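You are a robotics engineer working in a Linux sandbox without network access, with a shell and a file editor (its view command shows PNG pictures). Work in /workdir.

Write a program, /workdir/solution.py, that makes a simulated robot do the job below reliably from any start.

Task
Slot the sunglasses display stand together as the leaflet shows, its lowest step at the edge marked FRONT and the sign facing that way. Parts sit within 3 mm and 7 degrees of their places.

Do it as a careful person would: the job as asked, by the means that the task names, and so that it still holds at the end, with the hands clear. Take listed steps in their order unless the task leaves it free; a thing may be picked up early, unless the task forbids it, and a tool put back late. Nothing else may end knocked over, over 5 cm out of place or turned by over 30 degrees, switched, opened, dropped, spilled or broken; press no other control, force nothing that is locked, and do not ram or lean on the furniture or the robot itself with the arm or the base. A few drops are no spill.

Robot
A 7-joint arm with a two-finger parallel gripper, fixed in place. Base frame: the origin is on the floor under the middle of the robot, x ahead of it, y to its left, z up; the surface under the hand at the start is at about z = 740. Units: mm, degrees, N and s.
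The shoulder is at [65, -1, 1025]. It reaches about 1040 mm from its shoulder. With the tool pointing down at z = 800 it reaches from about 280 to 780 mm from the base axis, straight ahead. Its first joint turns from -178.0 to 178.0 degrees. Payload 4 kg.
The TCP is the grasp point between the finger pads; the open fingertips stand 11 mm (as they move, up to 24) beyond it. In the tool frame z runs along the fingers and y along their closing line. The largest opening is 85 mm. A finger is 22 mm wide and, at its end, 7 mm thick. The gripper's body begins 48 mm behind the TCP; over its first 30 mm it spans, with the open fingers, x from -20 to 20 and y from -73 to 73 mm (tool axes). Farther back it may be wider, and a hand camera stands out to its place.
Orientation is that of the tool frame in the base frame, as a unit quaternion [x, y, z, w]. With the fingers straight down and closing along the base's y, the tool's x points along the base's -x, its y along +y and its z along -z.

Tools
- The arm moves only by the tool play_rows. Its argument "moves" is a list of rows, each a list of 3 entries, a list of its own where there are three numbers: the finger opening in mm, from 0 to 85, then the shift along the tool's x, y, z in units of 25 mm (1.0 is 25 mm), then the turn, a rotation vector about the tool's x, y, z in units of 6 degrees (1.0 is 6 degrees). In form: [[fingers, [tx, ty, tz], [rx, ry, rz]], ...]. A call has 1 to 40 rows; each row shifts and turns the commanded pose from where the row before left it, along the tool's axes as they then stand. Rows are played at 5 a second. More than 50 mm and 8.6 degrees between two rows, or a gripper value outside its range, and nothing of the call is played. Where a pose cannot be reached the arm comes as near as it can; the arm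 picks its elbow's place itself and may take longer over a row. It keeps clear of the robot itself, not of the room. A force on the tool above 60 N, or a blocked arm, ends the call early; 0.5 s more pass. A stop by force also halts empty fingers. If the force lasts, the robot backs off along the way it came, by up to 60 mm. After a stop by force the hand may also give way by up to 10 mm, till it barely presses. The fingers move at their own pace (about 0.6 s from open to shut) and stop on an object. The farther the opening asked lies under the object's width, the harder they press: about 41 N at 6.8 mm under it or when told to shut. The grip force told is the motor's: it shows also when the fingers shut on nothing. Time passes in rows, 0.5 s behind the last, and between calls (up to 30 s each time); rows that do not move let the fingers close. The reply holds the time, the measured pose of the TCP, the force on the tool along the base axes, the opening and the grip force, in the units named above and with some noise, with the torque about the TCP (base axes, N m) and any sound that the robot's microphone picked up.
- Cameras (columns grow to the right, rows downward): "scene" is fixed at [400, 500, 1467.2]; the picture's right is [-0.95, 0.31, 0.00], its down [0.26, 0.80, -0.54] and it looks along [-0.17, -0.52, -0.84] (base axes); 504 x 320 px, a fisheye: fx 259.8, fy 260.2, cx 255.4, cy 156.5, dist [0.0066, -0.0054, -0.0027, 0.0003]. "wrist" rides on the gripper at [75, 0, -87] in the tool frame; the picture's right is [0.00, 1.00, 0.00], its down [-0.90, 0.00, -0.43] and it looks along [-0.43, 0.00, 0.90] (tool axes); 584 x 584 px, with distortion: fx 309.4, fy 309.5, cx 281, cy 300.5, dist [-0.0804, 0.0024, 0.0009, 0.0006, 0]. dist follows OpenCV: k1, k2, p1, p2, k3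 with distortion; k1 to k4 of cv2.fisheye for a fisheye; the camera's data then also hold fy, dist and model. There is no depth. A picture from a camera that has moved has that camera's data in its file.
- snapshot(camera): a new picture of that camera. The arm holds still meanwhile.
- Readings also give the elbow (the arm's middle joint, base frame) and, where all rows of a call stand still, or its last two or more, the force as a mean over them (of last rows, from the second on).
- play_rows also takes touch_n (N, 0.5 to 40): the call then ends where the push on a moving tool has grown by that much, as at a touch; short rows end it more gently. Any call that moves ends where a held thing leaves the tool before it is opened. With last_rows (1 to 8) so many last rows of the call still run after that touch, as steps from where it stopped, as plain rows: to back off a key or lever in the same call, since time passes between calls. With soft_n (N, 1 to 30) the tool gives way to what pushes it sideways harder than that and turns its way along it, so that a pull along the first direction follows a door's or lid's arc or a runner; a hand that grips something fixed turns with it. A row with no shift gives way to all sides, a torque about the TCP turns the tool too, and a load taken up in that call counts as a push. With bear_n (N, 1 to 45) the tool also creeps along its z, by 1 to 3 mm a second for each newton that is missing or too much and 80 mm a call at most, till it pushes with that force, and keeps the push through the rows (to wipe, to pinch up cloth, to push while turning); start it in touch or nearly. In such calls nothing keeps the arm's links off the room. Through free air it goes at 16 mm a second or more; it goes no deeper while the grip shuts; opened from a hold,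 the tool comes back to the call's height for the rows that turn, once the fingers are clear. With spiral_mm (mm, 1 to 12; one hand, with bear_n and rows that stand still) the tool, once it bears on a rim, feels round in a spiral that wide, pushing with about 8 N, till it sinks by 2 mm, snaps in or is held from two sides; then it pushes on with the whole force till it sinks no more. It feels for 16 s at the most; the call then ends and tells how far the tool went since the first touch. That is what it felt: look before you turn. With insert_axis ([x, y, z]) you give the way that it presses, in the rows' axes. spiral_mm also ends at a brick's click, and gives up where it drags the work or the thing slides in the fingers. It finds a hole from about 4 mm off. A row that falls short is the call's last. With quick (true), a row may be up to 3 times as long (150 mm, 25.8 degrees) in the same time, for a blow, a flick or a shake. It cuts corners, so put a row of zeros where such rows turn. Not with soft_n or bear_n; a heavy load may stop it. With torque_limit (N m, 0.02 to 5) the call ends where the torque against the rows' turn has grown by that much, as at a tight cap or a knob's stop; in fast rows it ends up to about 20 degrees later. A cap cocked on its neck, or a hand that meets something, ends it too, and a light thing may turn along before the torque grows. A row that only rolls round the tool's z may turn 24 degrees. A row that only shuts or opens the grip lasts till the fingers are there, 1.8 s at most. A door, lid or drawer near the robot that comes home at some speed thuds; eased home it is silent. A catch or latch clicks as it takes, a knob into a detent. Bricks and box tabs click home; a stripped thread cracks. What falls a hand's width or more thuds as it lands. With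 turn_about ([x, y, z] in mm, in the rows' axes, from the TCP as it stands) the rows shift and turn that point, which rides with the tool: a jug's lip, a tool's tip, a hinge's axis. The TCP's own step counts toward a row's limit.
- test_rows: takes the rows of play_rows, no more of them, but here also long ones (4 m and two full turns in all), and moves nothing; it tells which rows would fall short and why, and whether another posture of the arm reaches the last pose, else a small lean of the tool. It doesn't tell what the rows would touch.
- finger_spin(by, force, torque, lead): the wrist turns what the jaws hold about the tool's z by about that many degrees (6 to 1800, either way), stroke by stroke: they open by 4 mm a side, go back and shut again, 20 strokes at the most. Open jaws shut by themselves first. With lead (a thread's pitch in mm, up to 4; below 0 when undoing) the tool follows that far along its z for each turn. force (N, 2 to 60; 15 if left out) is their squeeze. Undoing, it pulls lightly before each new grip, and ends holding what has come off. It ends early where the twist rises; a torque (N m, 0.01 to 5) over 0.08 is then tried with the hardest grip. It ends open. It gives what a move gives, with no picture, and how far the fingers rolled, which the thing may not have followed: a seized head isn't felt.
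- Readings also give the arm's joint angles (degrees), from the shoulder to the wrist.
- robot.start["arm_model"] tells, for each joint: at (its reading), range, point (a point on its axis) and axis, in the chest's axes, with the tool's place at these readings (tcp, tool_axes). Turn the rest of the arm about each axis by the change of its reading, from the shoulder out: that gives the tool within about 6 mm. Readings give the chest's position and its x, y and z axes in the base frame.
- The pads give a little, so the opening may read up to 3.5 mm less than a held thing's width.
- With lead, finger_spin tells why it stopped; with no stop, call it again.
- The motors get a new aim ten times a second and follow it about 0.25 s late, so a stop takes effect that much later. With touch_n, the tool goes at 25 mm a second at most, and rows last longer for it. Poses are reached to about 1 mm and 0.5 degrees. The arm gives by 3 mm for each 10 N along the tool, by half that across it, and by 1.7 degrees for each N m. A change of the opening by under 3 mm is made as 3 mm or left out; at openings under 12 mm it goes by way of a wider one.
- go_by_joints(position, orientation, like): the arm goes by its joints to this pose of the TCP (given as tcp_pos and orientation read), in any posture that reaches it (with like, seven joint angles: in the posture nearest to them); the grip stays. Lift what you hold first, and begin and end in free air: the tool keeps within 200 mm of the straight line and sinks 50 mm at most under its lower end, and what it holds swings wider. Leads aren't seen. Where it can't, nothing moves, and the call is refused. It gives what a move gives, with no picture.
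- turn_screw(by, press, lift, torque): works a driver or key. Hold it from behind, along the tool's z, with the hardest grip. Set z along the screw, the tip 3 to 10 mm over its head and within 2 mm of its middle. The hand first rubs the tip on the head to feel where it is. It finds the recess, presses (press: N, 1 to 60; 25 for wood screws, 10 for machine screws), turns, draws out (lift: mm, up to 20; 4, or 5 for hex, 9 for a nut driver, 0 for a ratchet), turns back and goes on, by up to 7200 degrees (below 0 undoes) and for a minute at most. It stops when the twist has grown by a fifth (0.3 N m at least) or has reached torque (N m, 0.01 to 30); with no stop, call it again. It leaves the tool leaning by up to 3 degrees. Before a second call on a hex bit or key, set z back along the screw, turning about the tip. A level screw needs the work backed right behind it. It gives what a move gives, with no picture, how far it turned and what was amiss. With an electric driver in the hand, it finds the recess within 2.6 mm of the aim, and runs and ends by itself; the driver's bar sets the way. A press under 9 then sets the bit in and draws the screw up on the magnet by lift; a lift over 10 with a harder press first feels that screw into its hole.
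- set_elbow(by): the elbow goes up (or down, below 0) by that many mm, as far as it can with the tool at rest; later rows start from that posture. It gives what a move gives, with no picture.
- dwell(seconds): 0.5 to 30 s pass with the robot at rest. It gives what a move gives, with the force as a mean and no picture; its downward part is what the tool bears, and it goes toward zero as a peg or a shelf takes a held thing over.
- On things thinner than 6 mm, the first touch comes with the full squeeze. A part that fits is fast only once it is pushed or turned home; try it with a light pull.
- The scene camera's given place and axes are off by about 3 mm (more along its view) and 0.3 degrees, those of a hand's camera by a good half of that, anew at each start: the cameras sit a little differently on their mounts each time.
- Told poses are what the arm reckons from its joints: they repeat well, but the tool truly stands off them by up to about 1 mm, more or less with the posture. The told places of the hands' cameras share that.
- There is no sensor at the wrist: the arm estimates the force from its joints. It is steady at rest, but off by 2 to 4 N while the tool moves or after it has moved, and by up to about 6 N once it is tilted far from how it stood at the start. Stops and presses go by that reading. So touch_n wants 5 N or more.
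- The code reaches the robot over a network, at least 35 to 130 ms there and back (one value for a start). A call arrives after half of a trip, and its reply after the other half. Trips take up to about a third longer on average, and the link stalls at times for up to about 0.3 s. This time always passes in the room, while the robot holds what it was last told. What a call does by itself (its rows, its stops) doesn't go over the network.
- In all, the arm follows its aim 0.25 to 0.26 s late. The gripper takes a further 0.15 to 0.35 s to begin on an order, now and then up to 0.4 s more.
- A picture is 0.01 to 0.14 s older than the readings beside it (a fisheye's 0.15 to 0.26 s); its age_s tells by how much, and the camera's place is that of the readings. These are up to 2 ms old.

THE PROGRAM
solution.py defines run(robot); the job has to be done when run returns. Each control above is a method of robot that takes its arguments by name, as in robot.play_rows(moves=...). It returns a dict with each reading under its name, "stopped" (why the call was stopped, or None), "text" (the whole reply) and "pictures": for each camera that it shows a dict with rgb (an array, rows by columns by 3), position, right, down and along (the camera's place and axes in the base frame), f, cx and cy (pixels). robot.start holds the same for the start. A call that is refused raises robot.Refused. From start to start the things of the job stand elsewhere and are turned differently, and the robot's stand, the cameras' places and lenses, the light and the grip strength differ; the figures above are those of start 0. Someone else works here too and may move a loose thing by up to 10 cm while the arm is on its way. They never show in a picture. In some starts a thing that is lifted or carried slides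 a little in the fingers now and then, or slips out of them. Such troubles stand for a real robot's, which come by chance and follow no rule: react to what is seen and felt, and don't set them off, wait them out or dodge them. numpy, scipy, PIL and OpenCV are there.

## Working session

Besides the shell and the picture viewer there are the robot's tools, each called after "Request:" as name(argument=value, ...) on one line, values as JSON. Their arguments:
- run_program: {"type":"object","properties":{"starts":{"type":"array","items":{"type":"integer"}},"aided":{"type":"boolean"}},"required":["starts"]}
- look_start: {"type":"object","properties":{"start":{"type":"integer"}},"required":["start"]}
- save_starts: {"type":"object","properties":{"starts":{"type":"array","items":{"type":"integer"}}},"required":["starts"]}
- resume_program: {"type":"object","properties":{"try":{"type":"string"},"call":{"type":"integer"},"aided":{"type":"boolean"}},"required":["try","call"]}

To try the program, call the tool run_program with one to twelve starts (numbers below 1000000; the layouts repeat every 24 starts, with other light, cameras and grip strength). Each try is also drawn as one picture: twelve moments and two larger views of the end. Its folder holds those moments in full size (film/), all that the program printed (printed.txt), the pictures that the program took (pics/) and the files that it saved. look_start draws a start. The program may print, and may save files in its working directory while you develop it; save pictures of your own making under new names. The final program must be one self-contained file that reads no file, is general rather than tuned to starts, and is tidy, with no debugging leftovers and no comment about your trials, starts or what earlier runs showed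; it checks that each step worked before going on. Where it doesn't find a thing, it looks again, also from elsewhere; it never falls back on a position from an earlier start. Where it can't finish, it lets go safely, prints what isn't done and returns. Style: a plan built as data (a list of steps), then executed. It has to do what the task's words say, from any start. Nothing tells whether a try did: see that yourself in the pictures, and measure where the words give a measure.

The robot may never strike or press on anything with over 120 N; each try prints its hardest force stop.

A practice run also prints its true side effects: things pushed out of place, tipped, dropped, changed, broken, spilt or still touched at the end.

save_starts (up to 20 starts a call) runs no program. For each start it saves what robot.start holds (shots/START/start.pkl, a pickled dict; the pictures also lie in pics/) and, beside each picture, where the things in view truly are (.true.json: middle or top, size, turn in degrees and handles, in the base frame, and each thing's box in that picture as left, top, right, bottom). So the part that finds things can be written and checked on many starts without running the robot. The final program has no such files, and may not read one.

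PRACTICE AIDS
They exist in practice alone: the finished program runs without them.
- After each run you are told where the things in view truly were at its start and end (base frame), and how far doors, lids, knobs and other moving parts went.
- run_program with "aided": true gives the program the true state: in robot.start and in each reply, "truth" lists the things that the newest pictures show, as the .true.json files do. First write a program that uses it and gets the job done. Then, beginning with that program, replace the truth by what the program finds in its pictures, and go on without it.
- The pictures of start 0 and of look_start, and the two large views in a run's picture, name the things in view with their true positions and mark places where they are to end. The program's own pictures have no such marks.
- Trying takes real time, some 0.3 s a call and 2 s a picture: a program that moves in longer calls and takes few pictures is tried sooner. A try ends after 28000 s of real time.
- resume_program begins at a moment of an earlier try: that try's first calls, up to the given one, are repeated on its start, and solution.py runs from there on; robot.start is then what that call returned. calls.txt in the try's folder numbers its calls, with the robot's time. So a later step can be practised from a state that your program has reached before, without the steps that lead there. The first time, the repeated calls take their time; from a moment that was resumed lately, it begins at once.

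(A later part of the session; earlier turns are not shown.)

```bash
cd /workdir; cat src/40_arm.py src/45_plan.py src/50_scene.py
```

```text
# ---------------------------------------------------------------- the arm

TOUCH = 6.0
SWIVEL = 22.0
# With the wrist bent less than this, rows let the elbow drift, so the arm goes by its joints.
STRAIGHT_WRIST = 45.0
JOINT_STRIDE = np.array((8, 8, 8, 8, 18, 18, 18))


class Kinematics:
    """The arm with its elbow straight above the line from shoulder to wrist."""

    def __init__(self, start):
        model = start["arm_model"]
        points = np.array(model["point"]) + start["chest position"]
        self.shoulder = np.r_[points[0, :2], points[1, 2]]
        self.upper = np.linalg.norm(points[3] - self.shoulder)
        self.fore = np.linalg.norm(points[5] - points[3])
        self.hand = np.linalg.norm(np.array(model["tcp"]) - model["point"][5])
        ranges = np.array(model["range"], float) + np.outer((6, 1, 0, 0, 31, 0, 21), (1, -1))
        self.lowest, self.highest = ranges.T
        self.lowest[[1, 3, 5]] = -6, 8, 20

    def bearing(self, point):
        return yaw_of(point[:2] - self.shoulder[:2])

    def wrist(self, tools):
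        return tools[..., :3, 3] - self.hand * tools[..., :3, 2]

    def joints(self, tools):
        """Joint angles for one tool pose or an array of them."""
        x, y, z = np.moveaxis(self.wrist(tools) - self.shoulder, -1, 0)
        excess = x * x + y * y + z * z - self.upper ** 2 - self.fore ** 2
        bend = np.arccos(np.clip(excess / (2 * self.upper * self.fore), -1, 1))
        rise = np.arctan2(self.fore * np.sin(bend), self.upper + self.fore * np.cos(bend))
        swing, pitch = np.arctan2(y, x), np.arctan2(np.hypot(x, y), z) - rise
        c, s, up, out = np.cos(swing), np.sin(swing), np.cos(pitch + bend), np.sin(pitch + bend)
        forearm = np.array([[up * c, up * s, -out], [-s, c, 0 * c], [out * c, out * s, up]])
        left = np.einsum("ij...,...jk->ik...", forearm, tools[..., :3, :3])
        roll, spin = np.arctan2(left[1, 2], left[0, 2]), np.arctan2(-left[2, 1], left[2, 0])
        tilt = np.arccos(np.clip(left[2, 2], -1, 1))
        return np.degrees(np.array([swing, pitch, 0 * c, bend, -roll, tilt, -spin]).T)

    def tool(self, joints):
        """The tool's pose at any joint angles."""
        swing, pitch, swivel, bend, roll, tilt, spin = joints
        upper = flat(*self.shoulder, swing) @ pose(turn=pitch * Y) @ pose(self.upper * Z, -swivel * Z)
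        fore = upper @ pose(turn=bend * Y) @ pose(self.fore * Z, -roll * Z)
        return fore @ pose(turn=tilt * Y) @ pose(self.hand * Z, (180 - spin) * Z)

    def stretches(self, start, goal):
        """Cuts a straight way into stretches; gives the end of each, and whether it is to go by joints."""
        distance, angle = gap(start, goal)
        count = int(way_length(start, goal) / 6) + 1
        tools = np.array([between(start, goal, k / count) for k in range(count + 1)])
        joints = self.joints(tools)
        strides = (np.abs(np.diff(joints, axis=0)) / JOINT_STRIDE).max(1)
        for by_joints, steps in itertools.groupby(range(count), lambda k: joints[k + 1, 5] < STRAIGHT_WRIST):
            steps = np.array(list(steps))
            sums = np.cumsum(np.maximum(by_joints * strides[steps], max(distance / 300, angle / 35) / count))
            for total in np.linspace(0, sums[-1], int(sums[-1]) + 2)[1:]:
                yield tools[steps[np.abs(sums - total).argmin()] + 1], by_joints

    def ease(self, joints):
        """How many degrees the joints keep from their ends, and elbow and wrist from straight."""
        return np.minimum(joints - self.lowest, self.highest - joints).min(-1)

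    def forearm(self, tool, joints):
        """Points along the forearm."""
        elbow = apply(flat(*self.shoulder, joints[0]) @ pose(turn=(0, joints[1], 0)), Z * self.upper)
        return np.linspace(elbow, self.wrist(tool), 8)


class Arm:
    """Moves the hand and keeps track of its pose, its aim and its opening."""

    def __init__(self, robot):
        self.robot = robot
        self.model = Kinematics(robot.start)
        self.correction = np.eye(4)
        self.order, self.stuck = 85.0, False
        self.note(robot.start)
        self.aim = self.tool

    def note(self, reply):
        self.reading = reply
        self.tool = pose_of(Rotation.from_quat(reply["orientation"]).as_matrix(), reply["tcp_pos"])
        self.joints, self.opening = np.array(reply["joint angles"]), reply["grip_width"]
        return reply["stopped"]

    def play(self, poses, **options):
        """Plays one row to each pose; gives the reason for a stop, or None."""
        for first in range(0, len(poses), 40):
            batch = [self.aim] + poses[first:first + 40]
            steps = [inverse(a) @ b for a, b in zip(batch, batch[1:])]
            rows = [[float(self.order), (s[:3, 3] / 25).tolist(), (turn_of(s) / 6).tolist()]
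                    for s in steps]
            stopped = self.note(self.robot.play_rows(moves=rows, **options))
            self.aim = batch[-1]
            if stopped and "row's line" in stopped:
                self.aim = min((between(a, b, k) for a, b in zip(batch, batch[1:])
                                for k in np.linspace(0, 1, 11)), key=lambda p: gap(p, self.tool)[0])
            elif stopped or options.keys() & {"bear_n", "soft_n"}:
                self.aim = self.tool
            if stopped:
                return stopped
        return None

    def glide(self, goal, step, **options):
        distance, angle = gap(self.aim, goal)
        count = int(max(distance / step, angle / 7)) + 1
        return self.play([between(self.aim, goal, (k + 1) / count) for k in range(count)], **options)

    def reach(self, goal, step=30.0):
        """A straight move through free air; tells whether it arrived."""
        for _ in range(2):
            stopped = self.glide(goal, step)
            if stopped and "robot's body" not in stopped:
                raise Trouble(f"a move was {stopped}")
            distance, angle = gap(self.tool, goal)
            self.stuck = distance > 2 or angle > 1.2
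            self.aim = between(self.aim, self.tool, 1 if self.stuck else 0.15)
            if not self.stuck:
                return True
        return False

    def move(self, goal, step=30.0):
        if not self.reach(goal, step):
            raise Trouble("the hand did not get to its place")

    def settle(self, goal):
        """Goes to a goal close by, and corrects what is left of the distance."""
        for _ in range(4):
            if gap(goal, self.tool)[0] > 0.3:
                self.play([shifted(self.aim, goal[:3, 3] - self.tool[:3, 3])])

    def cramped(self, goal):
        """Whether the arm is stuck, or its wrist turned over or too near an end for the way to the goal."""
        roll, tilt, spin = self.joints[4:]
        twisted = tilt < 0 or max(abs(roll), abs(spin)) > 171
        beyond = self.model.ease(self.model.joints(self.tool)) < -2
        return self.stuck or (twisted or beyond) and way_length(self.aim, goal) > 40

    def follow(self, path):
        """Goes along a path in short stretches with the elbow up; tells whether it got to the end."""
        for goal in path:
            for end, by_joints in self.model.stretches(self.aim, goal):
                if self.cramped(path[-1]):
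                    return False
                if not (by_joints and way_length(self.aim, path[-1]) > 15 and self.swing(end)):
                    self.reach(end)
                for _ in range(2):
                    if abs(self.joints[2]) > SWIVEL:
                        self.note(self.robot.set_elbow(by=150))
        return not self.stuck

    def feel(self, goal, step=2.0, force=TOUCH):
        """Goes slowly toward the goal; tells whether something was touched."""
        stopped = self.glide(goal, step=step, touch_n=force)
        if stopped and "force" not in stopped:
            raise Trouble(f"a move was {stopped}")
        return bool(stopped)

    def holds(self, width):
        """Whether the fingers are shut on something of this width."""
        if self.order == 0 and self.reading["finger_force"] < 8:
            self.grip(0)
        return self.order == 0 and abs(self.opening - width) < 3.5

    def grip(self, opening):
        self.order = opening
        self.play([self.aim])

    def rest(self, seconds):
        self.note(self.robot.dwell(seconds=seconds))

    def swing(self, goal, joints=None):
        """Goes by the joints, into the given posture or that with the elbow up; tells whether it did."""
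        joints = self.model.joints(goal) if joints is None else joints
        try:
            stopped = self.note(self.robot.go_by_joints(
                position=goal[:3, 3].tolist(), like=joints.tolist(),
                orientation=Rotation.from_matrix(goal[:3, :3]).as_quat().tolist()))
        except self.robot.Refused:
            return False
        arrived = gap(goal, self.tool)[0] < 3
        self.aim, self.stuck = goal if arrived else self.tool, False
        if stopped:
            raise Trouble(f"a move was {stopped}")
        return arrived

    def look(self):
        view = View(self.robot.snapshot(camera="wrist")["pictures"]["wrist"], self.tool, self.opening)
        view.camera = view.told @ self.correction
        return view
# ---------------------------------------------------------------- kinds of parts and the plan

Grasp = collections.namedtuple("Grasp", "hand width opening cost grazes", defaults=[False])
Step = collections.namedtuple("Step", "name kind place onto")


class Kind:
    """A kind of part: its grasps, how deep it enters the stand, and the holders it comes in."""

    def __init__(self, name, shape, colours, grasps, entry, reversible, holders=()):
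        self.name, self.shape, self.colours, self.grasps = name, shape, colours, grasps
        self.entry, self.holders = entry, holders
        self.turns = [pose(), HALF_TURN] if reversible else [pose()]
        self.hands = np.array([grasp.hand for grasp in grasps])


def pinches(frame, depth, width, spare, cost, leans=range(-180, 180, 5)):
    """Grasps from all round the frame's y axis, with the fingertips this deep beyond it."""
    reach = pose((depth - fingertip(width)) * Z)
    return [Grasp(frame @ hand_pose((0, 0, 0), yaw, lean) @ reach, width, width + spare, cost)
            for yaw, lean in itertools.product((0, 180), leans)]


def skims(frame, width, spare, cost):
    """Grasps on the edges of a plate that lies flat in the frame, with the pads grazing the ground."""
    return [grasp._replace(grazes=True)
            for face in (frame, frame @ pose(turn=180 * X)) for lean in range(-55, 56, 5)
            for grasp in pinches(face @ pose(11 * abs(np.sin(np.radians(lean))) * Z),
                                 0, width, spare, cost, [lean])]


def side_grasps():
    """Grasps on the edges of a side's post; for when it lies flat, also on those of its steps."""
    grasps = [grasp for lean in range(-60, 81, 5) for grasp in
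              pinches(flat(66, 0, 160, 90), 22, 24, 16, abs(lean - 28) / 2, [lean])]
    for x, z, width, spare, cost in ((66, 145, 24, 16, 36), (44, 107, 68, 14, 26)):
        grasps += pinches(flat(x, 0, z + 6, 90), 6, width, spare, cost)
        grasps += skims(flat(x, 0, z, 90) @ pose(turn=90 * Y), width, spare, cost + 4)
    return grasps + skims(pose((-45, 0, 27), 90 * X), 54, 14, 40)


def cross_grasps(height, face_spots, edge_spots):
    """Grasps on a rail's or the sign's faces, and on its long edges for when it lies flat."""
    grasps = []
    for (x, z), depth, spare in itertools.product(face_spots, (11, 5), (12, 8)):
        cost = abs(x) / 5 + (11 - depth) / 2 + 12 - spare
        grasps += pinches(flat(x, 0, z), depth, 6, spare, cost, range(-180, 180, 6))
    for x in edge_spots:
        frame = pose((x, 0, height / 2), 90 * X)
        grasps += pinches(frame, 8, height, 14, 10 + abs(x) / 5)
        grasps += skims(frame, height, 14, 15 + abs(x) / 5)
    return grasps


def rest_grasps():
    """Grasps on a nose rest: high on its gables, or from all round by gables, flanks or ends."""
    grasps = [grasp for spare in (10, 6) for grasp in
              pinches(flat(0, 0, 27), 5, 20, spare, 10 - spare, range(-24, 37, 12))]
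    pairs = ((flat(0, 0, 17), 20, 8), (flat(0, 0, 13, 90), 22, 9), (pose(20 * Z, 90 * X), 40, 20))
    for (frame, width, cost), depth in itertools.product(pairs, (5, 2.5, 0, -2.5)):
        grasps += pinches(frame, depth, width, 9, cost + 1.5 * (5 - depth))
    return grasps


def across(step):
    """Where a rail or the sign sits in the notches of one of the sides' steps."""
    _, y, top = STEPS[step]
    return flat(0, y, SIDE_FOOT + top + CROSS_FOOT)


RAIL_GRASPS = cross_grasps(30, [(x, 15) for x in (0, -14, 14, -27, 27)] + [(-45, 23), (45, 23)],
                           (-81, -64, -52, -40, -28, 28, 40, 52, 64, 81))
SIGN_GRASPS = cross_grasps(66, [(x, 48) for x in (0, -25, 25)], (-76, -60, -45, -28, -10, 10, 28, 45, 60, 76))
REST_GRASPS = rest_grasps()
SIDE_KIND = Kind("side", SIDE, ("teal",), side_grasps(), 12, False, SIDE_HOLDERS)
RAIL_KIND = Kind("rail", RAIL, ("black", "grey"), RAIL_GRASPS, 30, True, RAIL_HOLDERS)
SIGN_KIND = Kind("sign", SIGN, ("white", "cream"), SIGN_GRASPS, 30, False, SIGN_HOLDERS)
PLATE_KINDS = [SIGN_KIND, SIDE_KIND, RAIL_KIND]
REST_KINDS = [Kind(f"{colour} nose rest", REST, (colour,), REST_GRASPS, 20, True)
              for colour in ("red", "yellow", "blue")]
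ON_SEAT = flat(0, 0, SEAT - REST_SLOT)
SIDES = ("left side", "right side")

# The leaflet's steps, with each part's place in the frame of the base, whose FRONT is toward -y.
PLAN = [
    Step("left side", SIDE_KIND, flat(-SPAN, 0, SIDE_FOOT, 90), ()),
    Step("right side", SIDE_KIND, flat(SPAN, 0, SIDE_FOOT, 90), ()),
    Step("lowest rail", RAIL_KIND, across(0), SIDES),
    Step("middle rail", RAIL_KIND, across(1), SIDES),
    Step("top rail", RAIL_KIND, across(2), SIDES),
    Step("red nose rest", REST_KINDS[0], across(0) @ ON_SEAT, ("lowest rail",)),
    Step("yellow nose rest", REST_KINDS[1], across(1) @ ON_SEAT, ("middle rail",)),
    Step("blue nose rest", REST_KINDS[2], across(2) @ ON_SEAT, ("top rail",)),
    Step("sign", SIGN_KIND, across(3), SIDES),
]
# ---------------------------------------------------------------- the scene and ways through it

WAY_ROOM = 15.0
TIGHT_ROOM = 1.0
FOREARM_RADIUS = 52.0
TABLE = Shape([], [box((-1500, 1500), (-1500, 1500), (-300, 0))])
WALL = Shape([], [box((0, 300), (-1500, 1500), (-300, 1500))])
COLUMN = Shape([], [box((-75, 75), (-75, 75), (-300, 90))])
TOPS = {BASE: BASE_TOP, RAIL_BOARD: BOARD_TOP, SIDE_BOARD: BOARD_TOP}


class Thing:
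    """Something in the scene. A part has a kind; in the hand it has a grasp and a hold, which is
    its pose in the tool's frame; in the stand it has the step that put it there."""

    def __init__(self, shape, place, kind=None):
        self.shape, self.place, self.kind = shape, place, kind
        self.grasp = self.hold = self.step = None
        self.measured, self.setbacks = False, 0

    @property
    def middle(self):
        return apply(self.place, self.shape.middle)

    @property
    def upright(self):
        return self.place[2, 2] > 0.99

    @property
    def on_end(self):
        return self.shape is not REST and abs(self.place[2, 0]) > 0.95

    @property
    def stands(self):
        """Whether this is a plate that stands on one of its edges, as in a slot."""
        return self.shape is not REST and abs(self.place[2, 1]) < 0.2

    def leaned(self, angle):
        """The place of a standing plate that leans about its foot by this angle, toward its y."""
        normal, lowest = self.place[:3, 1], apply(self.place, self.shape.corners)[:, 2].min()
        foot = pose(self.middle + (normal[2] * normal - Z) * (self.middle[2] - lowest - 5))
        turn = (angle + np.degrees(np.arcsin(normal[2]))) * np.cross(Z, normal)
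        return foot @ pose(turn=turn) @ inverse(foot) @ self.place


class Scene:
    """What is known of the things around the arm."""

    def __init__(self, model):
        self.model = model
        self.fixtures = {"table": Thing(TABLE, flat(0, 0, TABLE_Z)),
                         "column": Thing(COLUMN, pose(model.shoulder))}
        self.loose, self.built, self.load = [], {}, None
        self.table_frame = self.table_extent = None
        self.random = np.random.default_rng(0)

    @property
    def base(self):
        return self.fixtures["base"]

    @property
    def stand(self):
        return [self.base] + list(self.built.values())

    @property
    def held(self):
        """The part in the hand and its hold, or nothing."""
        return (self.load, self.load.hold) if self.load else ()

    @property
    def things(self):
        return [*self.fixtures.values(), *self.loose, *self.built.values()]

    def others(self, *without):
        return [(thing.shape, thing.place) for thing in self.things if thing not in without]

    def missing(self, kind):
        """How many parts of a kind the plan needs beyond those that are known."""
        known = sum(thing.kind is kind for thing in self.things)
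        return sum(step.kind is kind for step in PLAN) - known

    def holders(self):
        """Each holder on the boards that are known, with its board."""
        boards = (("side board", SIGN_HOLDERS + SIDE_HOLDERS), ("rail board", RAIL_HOLDERS))
        return [(self.fixtures[name], holder) for name, holders in boards
                if name in self.fixtures for holder in holders]

    def inset(self, points):
        """How far points lie inside the table's edges."""
        local = apply(inverse(self.table_frame), points)[..., :2]
        return np.minimum(local - self.table_extent[0], self.table_extent[1] - local).min(-1)

    def levels(self, point):
        """The heights on which a thing at about this point may rest."""
        levels = [TABLE_Z]
        for thing in [thing for thing in self.fixtures.values() if thing.shape in TOPS]:
            beyond = (np.abs(apply(inverse(thing.place), point)) - thing.shape.high)[:2].max()
            if beyond < -25:
                return [TABLE_Z + TOPS[thing.shape]]
            levels += [TABLE_Z + TOPS[thing.shape]] * int(beyond < 15)
        return levels

    def is_home(self, step, place):
        """Whether a part at this place sits where the step wants it."""
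        for turn in step.kind.turns:
            home, shape = self.base.place @ step.place @ turn, step.kind.shape
            distance, angle = gap(place @ pose(shape.middle), home @ pose(shape.middle))
            farthest = np.linalg.norm(apply(place, shape.corners) - apply(home, shape.corners), axis=1).max()
            if distance < 3 and angle < 6 and farthest < 6:
                return True
        return False

    def hand_room(self, tool, opening, limit, part=None, hold=None):
        """The room around the hand, and around the part if it is held."""
        others = self.others(part)
        limit = clearance(hand_hull(round(opening)), tool, others, limit, TIGHT_ROOM / 2)
        if hold is not None and limit > 0:
            limit = clearance(part.shape, tool @ hold, others, limit, TIGHT_ROOM / 2)
        return limit

    def room(self, tool, opening, limit, part=None, hold=None):
        """The room around hand, held part and forearm; -1 out of reach."""
        joints = self.model.joints(tool)
        if self.model.ease(joints) < 0:
            return -1.0
        limit = self.hand_room(tool, opening, limit, part, hold)
        forearm = self.model.forearm(tool, joints)
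        for shape, place in self.others(part):
            if shape is not COLUMN and limit > 0:
                local = apply(inverse(place), forearm)
                limit = shape.nearness(local, limit + FOREARM_RADIUS) - FOREARM_RADIUS
        return limit

    def waypoints(self, ends):
        points = []
        for end in ends:
            inward = -heading(self.model.bearing(self.model.wrist(end)))
            upright = hand_pose(end[:3, 3], yaw_of(np.cross(Z, end[:3, 1])))
            points += [end @ pose(-back * Z) for back in (50, 120)]
            for tool in [end, upright] if gap(end, upright)[1] > 10 else [end]:
                points += [shifted(tool, rise * Z + pull * inward) for rise, pull in
                           itertools.product((0, 45, 100, 170, 250), (-80, 0, 90, 190)) if rise or pull]
        for bearing in np.linspace(*[self.model.bearing(end[:3, 3]) for end in ends], 3):
            middle = self.model.shoulder + 400 * heading(bearing) + 50 * Z
            points += [hand_pose(middle, bearing + turn) for turn in (-70, 0, 70)]
        return points

    def bow(self, ends, height):
        """Waypoints on the way by the joints from one end to the other, raised by about so many degrees."""
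        first, last = self.model.joints(np.array(ends))
        shares = np.linspace(0, 1, 16)[1:-1, None]
        rises = 2 * np.sqrt(shares * (1 - shares)) * height * np.array((0, -1, 0, -0.8, 0, 0.8, 0))
        return [self.model.tool(joints) for joints in first + shares * (last - first) + rises]

    def scattered(self, ends):
        """Waypoints at random above and around the ends."""
        steps = self.random.normal(0, 1, (60, 2, 3)) * self.random.random((60, 1, 1))
        return [shifted(end, 110 * np.r_[shift[:2], abs(shift[2])]) @ pose(turn=25 * turn)
                for end in ends for shift, turn in steps]

    def path(self, start, goal, opening):
        """A clear path for the hand and what it holds, or None."""
        ends = [start, goal]
        usual, bows = self.waypoints(ends), [self.bow(ends, height) for height in (14, 22, 32)]
        for waypoints in (usual, *bows, usual + bows[1] + self.scattered(ends)):
            if path := self.shortest(ends + waypoints, opening):
                return path
        return None

    def shortest(self, nodes, opening):
        """The shortest clear path from the first node to the second, or None.

        A held part is kept over the table if it can be. Only legs that would be used are checked.
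        """
        load = self.held
        ends = [(end[:3, 3], self.room(end, opening, WAY_ROOM, *load)) for end in nodes[:2]]

        def clear(tool):
            needs = [max(room - 1.5, 0.1) + max(np.linalg.norm(tool[:3, 3] - point) / 5 - 7, 0)
                     for point, room in ends]
            need = min(WAY_ROOM, *needs)
            return self.room(tool, opening, need + 0.5, *load) >= need

        @functools.cache
        def node_clear(k):
            return k < 2 or clear(nodes[k])

        @functools.cache
        def leg_clear(i, j):
            count = int(way_length(nodes[i], nodes[j]) / 16) + 2
            tools = np.array([between(nodes[i], nodes[j], k / count) for k in range(count + 1)])
            joints = self.model.joints(tools)
            if self.model.ease(joints[1:-1]).min() < 0 or np.abs(np.diff(joints, axis=0)).max() > 22:
                return False
            return all(clear(tools[k]) for k in sorted(range(1, count), key=lambda k: -(k & -k)))

        tolls = [30 + (4 * max(110 - self.inset(apply(node @ load[1], load[0].shape.middle)), 0)
                       if load else 0) for node in nodes]
        lengths = way_length(np.array(nodes), np.array(nodes)[:, None]) + np.add.outer(tolls, tolls)
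        for _ in range(1500):
            _, toward = dijkstra(lengths, indices=1, return_predecessors=True)
            if toward[0] < 0:
                break
            order = [0]
            while order[-1] != 1:
                order.append(toward[order[-1]])
            legs = zip(order, order[1:])
            if blocked := [k for k in order if not node_clear(k)]:
                lengths[blocked] = lengths[:, blocked] = 0
            elif leg := next((leg for leg in legs if not leg_clear(*sorted(leg))), None):
                lengths[leg] = lengths[leg[::-1]] = 0
            else:
                return [nodes[k] for k in order[1:]]
        return None

    def viewpoints(self, target, distance, aside, start, opening):
        """Hand poses from which the camera sees the target past the fingers, the nearest first."""
        ahead = apply(MOUNT, distance * unit((aside, -0.3, 1)))
        bearing, sway = self.model.bearing(target) + self.random.uniform(-12, 12), self.random.uniform(-5, 5)
        tools = [(hand_pose(target, bearing + turn, lean + sway) @ pose(-ahead), abs(turn) + 4 * abs(lean - 15))
                 for turn in range(-120, 121, 30) for lean in (15, 0, 30, 45)]
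        for tool, _ in sorted(tools, key=lambda item: 2 * item[1] + way_length(start, item[0])):
            joints = self.model.joints(tool)
            if self.model.ease(joints) > 4 and joints[1] > 4 and self.room(tool, opening, 21) > 20:
                yield tool
```

```bash
cd /workdir; cat src/55_moves.py
```

```text
# ---------------------------------------------------------------- choosing grasps and spots

APPROACH = 60.0
LIFT = 32.0
HOVER = 20.0
LEANS = (-46.0, 72.0)
Transfer = collections.namedtuple("Transfer", "grasp lift spot tip", defaults=[pose()])


class Spot:
    """A place for a part, tied to the things that will carry it, and how deep the part enters.

    On a rough spot the part is only let down, to lie as it may.
    """

    def __init__(self, ties, entry=0.0, cost=0.0, step=None):
        self.ties, self.entry, self.cost, self.step = ties, entry, cost, step
        self.rough = False

    @property
    def place(self):
        first, *more = [thing.place @ tie for thing, tie in self.ties]
        return between(first, more[0], 0.5) if more else first

    @property
    def rise(self):
        return (self.entry + HOVER) * Z


def leans_of(tools):
    """The hand's lean toward the camera's side, and its lean along the fingers' closing line."""
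    x, y, z = np.moveaxis(tools[..., 2, :3], -1, 0)
    return np.degrees(np.arctan2(x, -z)), np.degrees(np.arcsin(np.clip(y, -1, 1)))


class Planner:
    """Finds how to bring a part into the stand: at once, or by way of spots where it is regrasped."""

    def __init__(self, scene):
        self.scene = scene
        self.random = np.random.default_rng(0)
        self.shunned = []

    # ---- spots

    def stand_spots(self, step):
        scene = self.scene
        ties = [(part, inverse(part.step.place) @ step.place)
                for part in map(scene.built.get, step.onto)] or [(scene.base, step.place)]
        return [Spot([(thing, tie @ turn) for thing, tie in ties], step.kind.entry, step=step)
                for turn in step.kind.turns]

    def blockers(self, step):
        """The loose parts that are in the way where the step's part goes in."""
        spot = self.stand_spots(step)[0]
        way = [(step.kind.shape, shifted(spot.place, share * spot.rise)) for share in (0, 0.5, 1)]
        return [part for part in self.scene.loose if clearance(part.shape, part.place, way, 4) < 3]

    def table_spots(self, part, stances):
        """Free spots on the table for a part in the given stances, each with its cost."""
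        scene, shape = self.scene, part.shape
        table = scene.fixtures["table"]
        others = scene.others(part, table)

        def cost(point):
            reach = np.linalg.norm((point - scene.model.shoulder)[:2])
            return (abs(reach - 470) + 0.3 * np.linalg.norm(point - part.middle)
                    + 2 * max(90 - scene.inset(point), 0)) / 40

        grid = list(itertools.product(np.arange(-520, 500, 40), np.arange(-180, 200, 30), [0]))
        points = [point for point in sorted(apply(scene.table_frame, grid), key=cost)
                  if scene.inset(point) > 38 and clearance(REST, pose(point), others, 29) > 28]
        spots, used = [], []
        for point in points:
            if len(used) < 10 and all(np.linalg.norm(point - other) > 45 for other in used):
                places = [(flat(*point, yaw_of(scene.table_frame[:, 0]) + yaw) @ turned, extra)
                          for yaw in range(0, 360, 30) for turned, extra in stances]
                free = [Spot([(table, inverse(table.place) @ place)], cost=cost(point) + extra)
                        for place, extra in places if shape is REST
                        or scene.inset(apply(place, shape.corners)).min() > 20
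                        and clearance(shape, place, others, 7, 5) > 6]
                spots += free
                used += [point] * bool(free)
        return spots

    def rough_spots(self, part, place):
        """Spots just over the table for a part in the attitude of the given place."""
        spots = self.table_spots(part, [(shifted(stance(part.shape, turn_of(place)), 12 * Z), 0)])
        for spot in spots:
            spot.rough = True
        return spots

    def holder_spots(self, part, on_end):
        """Spots in free holders, for a plate upright or on one of its ends."""
        spots, loose = [], [(other.shape, other.place) for other in self.scene.loose if other is not part]
        ends = [stance(part.shape, way * 90 * Y) for way in (-1, 1)]
        for board, holder in self.scene.holders():
            if holder in SIDE_HOLDERS or part.shape is not SIDE:
                poses = itertools.product((-holder.x, holder.x), ends) if on_end else [(0, pose())]
                spots += [Spot([(board, flat(x, holder.y, BOARD_TOP, yaw) @ turned)], holder.height)
                          for x, turned in poses for yaw in (0, 180)]
        return [spot for spot in spots if clearance(part.shape, spot.place, loose, 9) > 8]

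    def ranks(self, part, step):
        """What gives the spots for a part, from those in the stand to those farthest from that."""
        shape = part.shape
        if shape is REST:
            standing = [(stance(REST, tilt * axis), abs(tilt) / 2)
                        for tilt in (-14, -7, 7, 14) for axis in (X, Y)] + [(pose(), 0)]
            lying = [(turned @ turn, 0) for turned in REST_STANCES[1:] for turn in part.kind.turns]
            ranks = [lambda: self.table_spots(part, standing)]
        else:
            lying = [(stance(shape, way * 90 * X), 0) for way in (-1, 1)]
            ranks = [functools.partial(self.holder_spots, part, on_end)
                     for on_end in ((False,) if shape is SIDE else (False, True))]
        ranks = [lambda: self.stand_spots(step), *ranks, lambda: self.table_spots(part, lying)]
        return [functools.cache(rank) for rank in ranks]

    # ---- grasps

    def way_out(self, part, place):
        """The shift that lifts a part off its place: straight up, unless something is in that way."""
        others = self.scene.others(part)

        def worth(shift):
            length = np.linalg.norm(shift)
            return min(clearance(part.shape, shifted(place, shift * way / length), others, -1.5)
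                       for way in np.geomspace(3, length, 8)) - length / 100

        return max([LIFT * Z] + [LIFT * Z + aside * heading(yaw) for aside in (22, 110)
                                 for yaw in range(0, 360, 30)], key=worth)

    def strains(self, tools, lift, spare):
        """How awkward it is to grip or let go at each tool pose; infinite where it can't be done."""
        model, (lean, tilt) = self.scene.model, leans_of(tools)
        strains = np.full(lean.shape, np.inf)
        able = (lean > LEANS[0] + spare) & (lean < LEANS[1] - spare) & (np.abs(tilt) < 50 - spare)
        tools = tools[able]
        raised = tools.copy()
        raised[:, :3, 3] += lift
        joints = np.array([model.joints(t) for t in (tools, raised, tools @ pose(-APPROACH * Z))])
        ease = model.ease(joints).min(0)
        lowest = (tools[:, 2, :3] @ np.vstack(HAND_BULK).T).min(1) + tools[:, 2, 3]
        strain = ((lean[able] - 3) ** 2 / 200 + tilt[able] ** 2 / 60 + np.maximum(15 - ease, 0) / 2
                  + np.maximum(45 - joints[..., 5].min(0), 0) / 3)
        for tool in self.shunned:
            strain += 8 * np.exp(-(way_length(tools, tool) / 70) ** 2)
        strains[able] = np.where((ease > 4 + spare) & (lowest > TABLE_Z + 4), strain, np.inf)
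        return strains

    def station_room(self, part, place, grasp, lift):
        """The room for the open hand to come to a part at a place, and to lift it from there."""
        scene, tool = self.scene, place @ grasp.hand
        if scene.room(tool, grasp.opening, 2, part) < TIGHT_ROOM:
            return 0.0
        room = 7.0
        for back in (8, 22, 40, APPROACH):
            room = scene.room(tool @ pose(-back * Z), grasp.opening, room, part)
        room = scene.room(shifted(tool, lift / 2), grasp.width, room, part)
        return scene.room(shifted(tool, lift), grasp.width, room, part, inverse(grasp.hand))

    def best_pair(self, part, grasps, costs, room_here, spots, useful, spare=0):
        """The grasp and the spot that go together best, or None."""
        if not (spots and grasps):
            return None
        places = np.array([spot.place for spot in spots])
        tools = places[:, None] @ np.array([grasp.hand for grasp in grasps])
        costs = (self.strains(tools, spots[0].rise, spare) + costs
                 + [[spot.cost + self.random.random()] for spot in spots])
        if spots[0].step:
            # The camera sees most of the stand from the side of its middle.
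            costs += tools[..., :3, 0] @ self.scene.base.place[:3, 0] * spots[0].step.place[0, 3] / 15
        best, least, checks, futile = None, np.inf, collections.Counter(), set()
        for k, g in zip(*np.unravel_index(np.argsort(costs, axis=None), costs.shape)):
            if costs[k, g] >= least or checks.total() > (60 if best else 500) or len(futile) > 30:
                break
            if k in futile or checks[g] > 30 or room_here(grasps[g]) < TIGHT_ROOM:
                continue
            checks[g] += 1
            room = min(room_here(grasps[g]), self.station_room(part, places[k], grasps[g], spots[k].rise))
            if room > TIGHT_ROOM and costs[k, g] + 3 * (7 - room) < least:
                if useful(spots[k]):
                    best, least = (grasps[g], spots[k]), costs[k, g] + 3 * (7 - room)
                else:
                    futile.add(k)
        return best

    def rough_grasps(self, part):
        """Grasps near the part's own, with level fingers, which only serve to move it somewhere else."""
        tools = part.place @ part.kind.hands
        lean, tilt = leans_of(tools)
        for k in np.flatnonzero((np.abs(lean) < 3) & (np.abs(tilt) < 50)):
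            grasp = part.kind.grasps[k]
            reach = pose(fingertip(grasp.width) * Z)
            tip = flat(*(tools[k] @ reach)[:3, 3], yaw_of(np.cross(Z, tools[k, :3, 1])))
            for angle, along, aside, sink in itertools.product((0, -15, 15, 30), (0, -9, 9), (0, -4, 4), (0, 4)):
                tool = tip @ hand_pose((along, aside, -sink), 0, angle) @ inverse(reach)
                yield grasp._replace(hand=inverse(part.place) @ tool, grazes=True,
                                     cost=grasp.cost - sink + abs(aside) + abs(along) / 2)

    def search(self, part, place, lift, grasps, ranks, spare=0):
        """A move from a place to the first rank of spots from which the part can go on; or None."""
        strains = self.strains(place @ np.reshape([grasp.hand for grasp in grasps], (-1, 4, 4)), lift, spare)
        able = np.flatnonzero(strains < np.inf)
        grasps, rooms = [grasps[k] for k in able], {}
        costs = strains[able] + [grasp.cost for grasp in grasps] + self.random.random(len(able)) / 2

        def room_here(grasp):
            if id(grasp) not in rooms:
                rooms[id(grasp)] = self.station_room(part, place, grasp, lift)
            return rooms[id(grasp)]

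        for k, rank in enumerate(ranks):
            useful = functools.cache(
                lambda spot: not k or self.search(part, spot.place, LIFT * Z, part.kind.grasps, ranks[:k], 3))
            if pair := self.best_pair(part, grasps, costs, room_here, rank(), useful, spare):
                return Transfer(pair[0], lift, pair[1])
        return None

    def transfer(self, part, step):
        """The next move for a part, or None."""
        place, grasps = part.place, part.kind.grasps
        lift = self.way_out(part, part.leaned(0) if part.stands else place)
        ranks = self.ranks(part, step) if part.kind is step.kind else []
        if transfer := self.search(part, place, lift, grasps, ranks):
            return transfer
        faces = [grasp for grasp in grasps if grasp.width == 2 * HALF]
        for angle in (3, 6) if part.stands and faces else ():
            # A plate has play in its holder, so the fingers may tip it toward the arm to reach it.
            tipped = part.leaned(angle * np.sign((self.scene.model.shoulder - part.middle) @ place[:3, 1]))
            if transfer := self.search(part, tipped, LIFT * Z, faces, ranks):
                return transfer._replace(tip=inverse(place) @ tipped)
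        return self.search(part, place, lift, grasps + list(self.rough_grasps(part)),
                           [lambda: self.rough_spots(part, place)])

    def refuge(self, part, tool, roughly):
        """A spot outside the stand for the part as it is held, or None."""
        grasp = part.grasp._replace(hand=inverse(part.hold))
        upright = hand_pose(tool[:3, 3], 0)
        ranks = [] if roughly else self.ranks(part, None)[1:]
        for rank in ranks + [functools.partial(self.rough_spots, part, hand @ part.hold) for hand in (tool, upright)]:
            if pair := self.best_pair(part, [grasp], 0, lambda _: 7, rank(), lambda _: True):
                return pair[1]
        return None
```

```bash
cd /workdir; cat src/60_survey.py
```

```text
# ---------------------------------------------------------------- looking about

LOOKING_OPENING = 30
REST_AREA = 700.0
# The least and the most that the table may reach from the base: left and front, right and back.
EXTENT_BOUNDS = (((-600, -240), (560, 200)), ((-400, -150), (600, 600)))
FAINT_PLATE, ROUGH_PLATE, EXACT_PLATE = 0.3, 0.9, 1.14
PLATE_LOOKS = 4
# Where to look, from the base: first in any case, and then while something is missing.
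SURVEY = (((-330, -20), (0, 20), (310, -30)),
          ((420, 130), (120, 60), (-120, 60), (-440, 130)),
          ((-300, -90), (0, 100), (300, -90)))


Outcome = collections.namedtuple("Outcome", "score place")


def ranked(outcomes):
    return sorted(outcomes, key=lambda outcome: -outcome.score)


def fit(sights, doubt, pivot, search=True):
    """Moves things together onto their edges; sights lists (view, shape, place, other things).

    Gives the move, which is a shift and a turn about the pivot's axes, and the match. A search
    farther afield has to match clearly better than the edges that lie nearest.
    """
    def move(values):
        return pivot @ pose(values[:3], values[3:]) @ inverse(pivot)

    def model(values):
        moved = move(values)
        return [inverse(view.camera) @ moved @ place for view, _, place, _ in sights]

    shapes = [(view, shape, others) for view, shape, _, others in sights]
    match = align(shapes, model, doubt, False)
    if search and match.score < 1.42:
        farther = align(shapes, model, doubt)
        match = farther if farther.score > match.score + 0.02 else match
    return move(match.values), match


class Surveyor:
    """Takes pictures from where they tell most, and keeps the scene up to date with them."""

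    def __init__(self, arm, scene):
        self.arm, self.scene = arm, scene
        self.palette = None
        self.calibrated, self.former = False, None
        self.random = np.random.default_rng(0)

    def travel(self, goal):
        arm = self.arm
        for _ in range(4):
            if arm.cramped(goal):
                self.unwind()
            elif not (path := self.scene.path(arm.aim, goal, arm.opening)):
                if arm.aim[2, 3] > TABLE_Z + 330 or arm.feel(shifted(arm.aim, 70 * Z), 5, 2 * TOUCH):
                    break
            elif arm.follow(path):
                return
        raise Trouble("there is no clear way for the hand")

    def unwind(self):
        """Brings the arm back into its usual posture: by its joints, as soon as that way is clear."""
        arm, scene, model = self.arm, self.scene, self.arm.model
        bearing = model.bearing(scene.base.middle) + 10
        station = hand_pose(model.shoulder + 400 * heading(bearing) + 120 * Z, bearing)
        for _ in range(6):
            goals = [shifted(arm.aim, rise * Z) for rise in (60, 140)]
            for goal in [goal for goal in goals if goal[2, 3] < station[2, 3]] + [station]:
                strides = int(np.abs(model.joints(goal) - arm.joints).max() / 30) + 1
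                way = np.linspace(arm.joints, model.joints(goal), 4 * strides + 1)
                if (model.ease(way[-1]) > 4
                        and all(scene.hand_room(model.tool(joints), arm.opening, 15, *scene.held) > 14
                                for joints in way[1:])
                        and all(arm.swing(model.tool(joints), joints) for joints in way[4::4])):
                    return
            toward = station[:3, 3] - arm.aim[:3, 3]
            toward = toward[2] * Z if toward[2] > 30 else toward
            arm.glide(shifted(arm.aim, toward * 90 / max(np.linalg.norm(toward), 90)), 20, touch_n=2 * TOUCH)
        arm.swing(station)

    def look_at(self, target, distance, suits=lambda eye: True):
        """A view of the target from a place that suits, or None if there is no such place."""
        for aside in (0.3, -0.3, 0, 0.6, -0.6) if distance < 300 else (0, 0.4, -0.4):
            for tool in self.scene.viewpoints(target, distance, aside, self.arm.aim, self.arm.opening):
                if suits((tool @ MOUNT)[:3, 3]):
                    self.travel(tool)
                    return self.arm.look()
        return None

    def looks(self, thing, distance, count, favoured=lambda direction: True):
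        """Up to so many views of a thing, each from a clearly different direction than the others."""
        def suits(eye, likeness, picky):
            direction = unit(eye - thing.middle)
            return (favoured(direction) or not picky) and all(direction @ other < likeness for other in taken)

        taken = []
        for _ in range(count):
            for likeness, picky in ((0.88, True), (0.88, False), (0.97, False)):
                if view := self.look_at(thing.middle, distance, lambda eye: suits(eye, likeness, picky)):
                    taken.append(unit(view.eye - thing.middle))
                    yield view
                    break

    def hiders(self, view, thing=None):
        """What may stand between the camera and a thing."""
        load = self.scene.load
        hiders = [(shape, place, 0.8) for shape, place in self.scene.others(thing) if len(shape.points)]
        hiders.append((hand_shape(round(view.opening)), view.tool, 2.0))
        return hiders + ([(load.shape, view.tool @ load.hold, 2.0)] if load and load is not thing else [])

    def measure(self, things, views, doubt, search=True, least=0.6):
        """Corrects the places of things that move together, if their edges are found.

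        The doubt is along and about level axes, with x along the first thing's length.
        """
        sights = [(view, thing.shape, thing.place, self.hiders(view, thing))
                  for view in views for thing in things]
        pivot = flat(*things[0].middle, yaw_of(things[0].place[:, 0]))
        move, match = fit(sights, doubt, pivot, search)
        match.good = match.points > 12 and match.share > least
        for thing in things if match.good else ():
            thing.place = move @ thing.place
        return match

    def has_moved(self, thing, view):
        """Whether a view shows a board or the base away from its place, which it corrects otherwise."""
        match = self.measure([thing], [view], (0.7, 0.7, 0, 0, 0, 0.15), least=0.42)
        return match.points > 40 and not match.good

    # ---- the table and what stands on it

    def find_table(self):
        """Looks around from above until the base shows."""
        arm, shoulder = self.arm, self.arm.model.shoulder
        arm.order = LOOKING_OPENING
        arm.move(shifted(arm.aim, max(shoulder[2] + 55 - arm.aim[2, 3], 0) * Z))
        start = arm.model.bearing(arm.aim[:3, 3])
        for turn in (0, 35, -35, 70, -70):
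            arm.swing(hand_pose(shoulder + 380 * heading(start + turn) + 65 * Z, start + turn, 15))
            view = arm.look()
            self.palette = Palette(view)
            if self.find_base([view]):
                self.scene.table_frame = self.scene.base.place
                self.find_wall([view])
                return
        raise Trouble("the base is not in sight")

    def find_base(self, views):
        """Places the base and what is built on it; which end is FRONT is read later."""
        scene = self.scene
        places = find_patches(self.palette, views, "brown", TABLE_Z + BASE_TOP, ((-105, 105), (-88, 88)),
                              ((-125, 125), (-108, 108)), range(0, 180, 3))
        known = "base" in scene.fixtures
        if known and self.measure(scene.stand, views, (4, 4, 0, 0, 0, 1), least=0.65).good:
            return True
        for place in places:
            behind = scene.base.place[:3, 1] if known else place[:3, 3] - scene.model.shoulder
            place = place if place[:3, 1] @ behind > 0 else place @ HALF_TURN
            move = place @ inverse(scene.fixtures.setdefault("base", Thing(BASE, place)).place)
            for thing in scene.stand:
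                thing.place = move @ thing.place
            self.measure(scene.stand, views, (5, 5, 0, 0, 0, 1.5))
        return bool(places)

    def find_wall(self, views):
        """The table stands against a wall at its right, so the arm keeps to this side of it."""
        scene = self.scene
        extent = table_extent(self.palette, views, scene.table_frame)
        if scene.table_extent is not None:
            extent = np.array([np.minimum(extent[0], scene.table_extent[0]),
                               np.maximum(extent[1], scene.table_extent[1])])
        scene.table_extent = extent.clip(*EXTENT_BOUNDS)
        scene.fixtures["wall"] = Thing(WALL, scene.table_frame @ pose(X * (scene.table_extent[1, 0] - 10)))

    def find_fixtures(self, views):
        def on_table(points):
            return scene.inset(points) > 0

        scene = self.scene
        yaw = round(yaw_of(scene.table_frame[:, 0]))
        for place in find_patches(self.palette, views, "white", TABLE_Z, ((-210, 210), (0, 24)),
                                  ((-226, 226), (-24, 24)), range(yaw - 30, yaw + 31, 2), area=on_table):
            scene.fixtures["leaflet"] = Thing(LEAFLET, place)
            self.measure([scene.fixtures["leaflet"]], views, (15, 4, 0, 0, 0, 1.5), least=0.5)
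        for place in find_patches(self.palette, views, "wood", TABLE_Z + BOARD_TOP, ((-125, 125),) * 2,
                                  ((-145, 145),) * 2, range(yaw - 45, yaw + 45, 3), 2, on_table):
            left = apply(inverse(scene.table_frame), place[:3, 3])[0] < 0
            name, shape = ("side board", SIDE_BOARD) if left else ("rail board", RAIL_BOARD)
            scene.fixtures[name] = Thing(shape, place)
            self.measure([scene.fixtures[name]], views, (5, 5, 0, 0, 0, 1.5), least=0.4)

    def survey(self):
        """Looks over the table and finds all the things on it anew."""
        scene, views = self.scene, []
        self.former = scene.loose if scene.loose or scene.built else self.former
        if scene.table_frame is None:
            self.find_table()
        for spots in SURVEY:
            earlier = list(views)
            for spot in spots:
                target = apply(scene.table_frame, (*spot, 0))
                if view := self.look_at(target, 440, lambda eye: all(
                        np.linalg.norm(eye - other.eye) > 130 for other in earlier)):
                    views.append(view)
                    self.find_wall([view])
            self.find_things(views)
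            if not self.calibrated:
                self.calibrate()
                for view in views:
                    view.camera = view.told @ self.arm.correction
                self.find_things(views)
            for name, part in reversed(list(scene.built.items())):
                bears = any(name in other.step.onto for other in scene.built.values())
                if not (bears or self.confirm(part, views)):
                    del scene.built[name]
            for kind in PLATE_KINDS:
                for _ in range(scene.missing(kind)):
                    self.find_strays(kind, views)
            if not any(scene.missing(step.kind) > 0 for step in PLAN):
                return

    def find_things(self, views):
        self.scene.loose = []
        if not self.find_base(views):
            raise Trouble("the base is not in sight")
        self.find_fixtures(views)
        for board, holder in self.scene.holders():
            kind = next(kind for kind in PLATE_KINDS if holder in kind.holders)
            if self.scene.missing(kind) > 0:
                self.spot_in_holder(kind, board.place @ flat(0, holder.y, BOARD_TOP), views)
        for kind in REST_KINDS:
            if self.scene.missing(kind) > 0:
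                self.spot_rest(kind, views)

    def find_strays(self, kind, views):
        """Adds plates that are neither in their holders nor in the stand, if a close look bears them out."""
        scene, tried = self.scene, []
        guesses = [part.place for part in self.former or () if part.kind is kind]
        for score, place in self.plate_places(Thing(kind.shape, None, kind), views, guesses):
            part = Thing(kind.shape, place, kind)
            if (score > FAINT_PLATE and scene.missing(kind) > 0 and len(tried) < 3
                    and part.middle[2] < TABLE_Z + 200 and scene.inset(part.middle) > 0
                    and all(np.linalg.norm(part.middle - point) > 90 for point in tried)):
                tried.append(part.middle)
                scene.loose.append(part)
                if not self.inspect_plate(part):
                    scene.loose.remove(part)

    def calibrate(self):
        """Finds how the camera sits on the hand, and FRONT, from three views of the base."""
        base, views = self.scene.base, []
        bearing = self.arm.model.bearing(base.middle)
        for yaw in bearing + np.array([-85, 0, 85]):
            self.travel(hand_pose(base.middle + 125 * Z - 40 * heading(yaw), yaw))
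            views.append(self.arm.look())

        def moved(values):
            return base.place @ pose(values[:3], values[3] * Z)

        def model(values):
            return [inverse(view.told @ pose(values[4:7], values[7:])) @ moved(values) for view in views]

        match = align([(view, BASE, self.hiders(view, base)) for view in views], model,
                      (3, 3, 0.2, 1, 2, 2, 2, 0.2, 0.2, 0.2))
        if match.share < 0.75:
            raise Trouble("the base is not where it was")
        base.place, self.arm.correction = moved(match.values), pose(match.values[4:7], match.values[7:])
        label = np.array([(x, y, BASE_TOP) for x in range(-34, 35, 2) for y in range(-84, -60, 2)])
        base.place = max((base.place, base.place @ HALF_TURN), key=lambda place: sum(
            self.palette.share(view, apply(place, label), "white") for view in views))
        self.calibrated = True

    # ---- the loose parts

    def spot_in_holder(self, kind, place, views):
        """Adds a plate if the views show it standing at about this place; faintly will do if it is expected."""
        expected = self.former is None or any(gap(part.place, place)[0] < 12 for part in self.former)
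        turns = (pose(), HALF_TURN) if kind is SIDE_KIND else (pose(),)
        parts = [Thing(kind.shape, place @ turn, kind) for turn in turns]
        matches = [self.measure([part], views, (5, 2, 0, 1, 0, 1), least=0.42 if expected else 0.6)
                   for part in parts]
        match, part = max(zip(matches, parts), key=lambda pair: pair[0].share)
        if match.good:
            part.measured = match.share > 0.6 and match.score > 1.0 and kind is not SIGN_KIND
            self.scene.loose.append(part)

    def worth(self, view, part):
        """How much each pixel speaks for or against a plate there; nothing where it could hide."""
        own = cv2.morphologyEx(self.palette.mask(view, *part.kind.colours), cv2.MORPH_OPEN, np.ones((2, 2)))
        own = cv2.dilate(own, cv2.getStructuringElement(cv2.MORPH_CROSS, (3, 3)))
        ground = self.palette.mask(view, "table", "wood", "brown")
        columns, rows = np.meshgrid(*[np.arange(1.5, size, 4) for size in own.shape[::-1]])
        points = view.on_level(np.c_[columns.ravel(), rows.ravel()], TABLE_Z)
        hiders = [(shape, place, margin + 2.5) for shape, place, margin in self.hiders(view, part)
                  if shape not in TOPS]
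        clear = (self.scene.inset(points) > 4) & view.unhidden(points, hiders)
        base = self.scene.base.place
        on_top = view.on_level(view.project(points), TABLE_Z + BASE_TOP)
        clear &= view.unhidden(points, [(BASE, base, 2.0)]) | (
            np.abs(apply(inverse(base), on_top)[:, :2]) < BASE.high[:2] - 4).all(1)
        clear = cv2.resize(clear.reshape(rows.shape).astype(np.float32), own.shape[::-1])
        return cv2.GaussianBlur((own - (1 - own) * (0.3 + 0.7 * ground)) * clear, (0, 0), 1.2)

    def plate_places(self, plate, views, guesses):
        """Places where a plate would rest on something and suit colours and edges, the best first.

        Each comes with its score: up to 1.5 for the edges and 0.5 for the colour.
        """
        def rated(place):
            plate.place = place
            match = self.measure([plate], views, (2.5, 2.5, 2.5, 3, 1.5, 1.5), least=0)
            face = apply(plate.place, plate.shape.face)
            colour = np.hstack([view.sample(worth, view.project(face)[None], 0)
                                for view, worth in zip(views, worths)])
            colour = colour.sum() / (np.abs(colour).sum() + 30)
            if plate.shape is SIGN and plate.stands:
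                # Its shaded face takes on the colour of what it stands on.
                colour = max(colour, 0)
            room = clearance(plate.shape, plate.place, self.scene.others(plate), 7)
            score = (min(match.points / 100, 1) * match.score + 0.5 * colour
                     - 0.08 * max(room - 2, 0) - 0.15 * max(-room - 1.5, 0))
            return Outcome(score, plate.place)

        worths = [self.worth(view, plate) for view in views]
        search = PlateSearch(views, worths, plate.shape, self.scene.levels, self.random)
        guesses = [Thing(plate.shape, guess) for guess in guesses]
        guesses = [guess.place for guess in guesses] + [
            guess.leaned(angle) for guess in guesses if guess.stands for angle in (0, 3.5, -3.5, 7, -7)]
        before, middle = plate.place, pose(plate.shape.middle)
        outcomes = ranked(map(rated, guesses + search.places(True, 6) + search.places(False, 6)))
        outcomes += [rated(place @ middle @ pose(turn=180 * X) @ inverse(middle)) for _, place in outcomes[:1]]
        plate.place = before
        return ranked(outcomes)

    def settle_plate(self, plate, views):
        """Places a plate exactly, if the views allow it and tell its top from its foot.

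        The fewer views there are, the clearer they have to be.
        """
        margin = 0.04 * (PLATE_LOOKS - len(views))
        (score, place), *more = self.plate_places(plate, views, [plate.place])
        if score > ROUGH_PLATE:
            plate.place = place
        plate.measured = score > EXACT_PLATE + 2 * margin and all(
            other.score < score - margin for other in more if other.place[:3, 2] @ place[:3, 2] < 0)
        if not plate.measured:
            return False
        self.lay_flat(plate, views)
        if plate.shape is SIGN:
            face = self.printed_face(plate, views)
            plate.place, plate.measured = plate.place @ (HALF_TURN if face > 0 else pose()), face != 0
        return plate.measured

    def lay_flat(self, plate, views):
        """Takes a plate to lie flat on the level under it if that suits the views about as well."""
        def rated(place):
            plate.place = place
            return self.measure([plate], views, (1, 1, 0, 0, 0, 0.7), False).score, plate.place

        up, middle = plate.place[:3, 1] * np.sign(plate.place[2, 1]), plate.middle
        for level in self.scene.levels(middle):
            if abs(middle[2] - level - HALF) < 2.5 and up[2] > 0.985:
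                flatten = pose((*middle[:2], level + HALF), np.degrees(np.cross(up, Z))) @ pose(-middle)
                (score, place), (flat_score, flat_place) = map(rated, (plate.place, flatten @ plate.place))
                plate.place = flat_place if flat_score > score - 0.1 else place

    def printed_face(self, sign, views):
        """-1 or 1 for the face, along y, that bears the sign's print; 0 if no view tells."""
        x, z = np.meshgrid(np.arange(-54, 54), np.arange(14, 60))
        inks = {}
        for view in views:
            facing = unit(view.eye - sign.middle) @ sign.place[:3, 1]
            points = apply(sign.place, np.dstack([x, np.full(x.shape, np.sign(facing) * HALF), z]))
            seen = view.unhidden(points.reshape(-1, 3), self.hiders(view, sign)).reshape(x.shape)
            if abs(facing) > 0.4 and seen.mean() > 0.75:
                shade = cv2.GaussianBlur(view.sample(view.rgb, view.project(points)).mean(-1), (0, 0), 0.7)
                ink = np.percentile((1 - shade / cv2.morphologyEx(shade, cv2.MORPH_CLOSE, np.ones((9, 9))))[seen], 88)
                inks[np.sign(facing)] = max(ink, inks.get(np.sign(facing), 0))
        face = max(inks, key=inks.get, default=0)
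        return face if inks.get(face, 0) > 0.08 else -face

    def blob(self, view, colour, near=None):
        """A rest's patch in a view, on the table and not among the prints on leaflet or sign."""
        prints = [(shape, place, 2.0) for shape, place in self.scene.others() if shape in (LEAFLET, SIGN)]

        def allowed(point):
            close = near is None or np.linalg.norm(point - near) < 60
            return close and self.scene.inset(point) > -20 and view.unhidden(point[None], prints)[0]

        return find_blob(self.palette, view, colour, REST_AREA, allowed)

    def spot_rest(self, kind, views):
        """Adds a rest to the scene, roughly, if the views show it."""
        blobs = [blob for view in views if (blob := self.blob(view, kind.colours[0]))]
        if blobs:
            point = max(blobs, key=lambda blob: blob.area).point
            blobs = [blob for blob in blobs if np.linalg.norm(blob.point - point) < 50]
            _, place = silhouette_places(blobs, REST, REST_STANCES, self.scene.levels(point))[0]
            self.scene.loose.append(Thing(REST, place, kind))

    def inspect(self, part):
        """Finds just how a loose part stands or lies, from close views in different directions."""
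        if not (self.inspect_rest if part.shape is REST else self.inspect_plate)(part):
            self.scene.loose.remove(part)
            raise Trouble(f"the {part.kind.name} is not where it was")

    def inspect_plate(self, plate):
        def faces(direction):
            return len(views) % 2 or abs(direction @ plate.place[:3, 1]) > 0.45

        views = []
        for view in self.looks(plate, 280, PLATE_LOOKS, faces):
            views.append(view)
            if len(views) > 1 and self.settle_plate(plate, views):
                return True
        return False

    def inspect_rest(self, rest):
        views, blobs = [], []
        for view in self.looks(rest, 190, 5):
            if blob := self.blob(view, rest.kind.colours[0]):
                if np.linalg.norm(blob.point - rest.middle) > 35:
                    views, blobs, rest.place = [], [], shifted(rest.place, blob.point - rest.middle)
                blobs.append(blob)
            views.append(view)
            if blobs and len(views) + len(blobs) > 3 and self.settle_rest(rest, views, blobs):
                return True
        return False

    def settle_rest(self, rest, views, blobs):
        """Gives a rest the place that suits its outline and its edges; it may lean on something."""
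        guess, outcomes = rest.place, []
        places = silhouette_places(blobs, REST, REST_STANCES, self.scene.levels(blobs[-1].point))
        for (_, place), loose in itertools.product(places[:6], (False, True)):
            rest.place = place
            doubt = (1.5, 1.5, 2, 5, 5, 4) if loose else (1.2, 1.2, 0.2, 0.2, 0.2, 4)
            share = self.measure([rest], views, doubt, least=0).share
            outline = np.mean([blob.score(apply(rest.place, REST.corners)) for blob in blobs])
            outcomes.append((share + 0.5 * outline - 0.08 * loose, rest.place))
        score, place = max(outcomes, key=lambda outcome: outcome[0])
        rest.measured = score > 0.93
        rest.place = place if rest.measured else guess
        return rest.measured

    def watch_rests(self, view):
        """Notes any loose rest that the view shows away from where it was."""
        for rest in [part for part in self.scene.loose if part.shape is REST]:
            blob = self.blob(view, rest.kind.colours[0])
            if blob and np.linalg.norm(np.cross(rest.middle - view.eye, view.rays(blob.centre)[0])) > 20:
                self.scene.loose.remove(rest)
                self.spot_rest(rest.kind, [view])

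    # ---- the parts in the stand

    def shows_home(self, part, views):
        """Whether the views show a part of the stand in its place, and the sign facing FRONT."""
        self.measure(self.scene.stand, views, (1, 1, 0, 0, 0, 0.4))
        placed = part.place
        match = self.measure([part], views, (1.2, 1.2, 1, 1.5, 0.7, 0.8))
        home = match.good and match.worst > 0.45 and self.scene.is_home(part.step, part.place)
        home = home and (part.shape is not SIGN or self.printed_face(part, views) < 0)
        part.place = placed
        return home

    def confirm(self, part, views):
        """Whether a part of the stand is in its place; it gets closer looks if the views do not show it."""
        closer = self.looks(part, 260, 2, lambda direction: direction @ self.scene.base.place[:3, 1] < -0.45)
        return self.shows_home(part, views) or any(self.shows_home(part, [view]) for view in closer)
```

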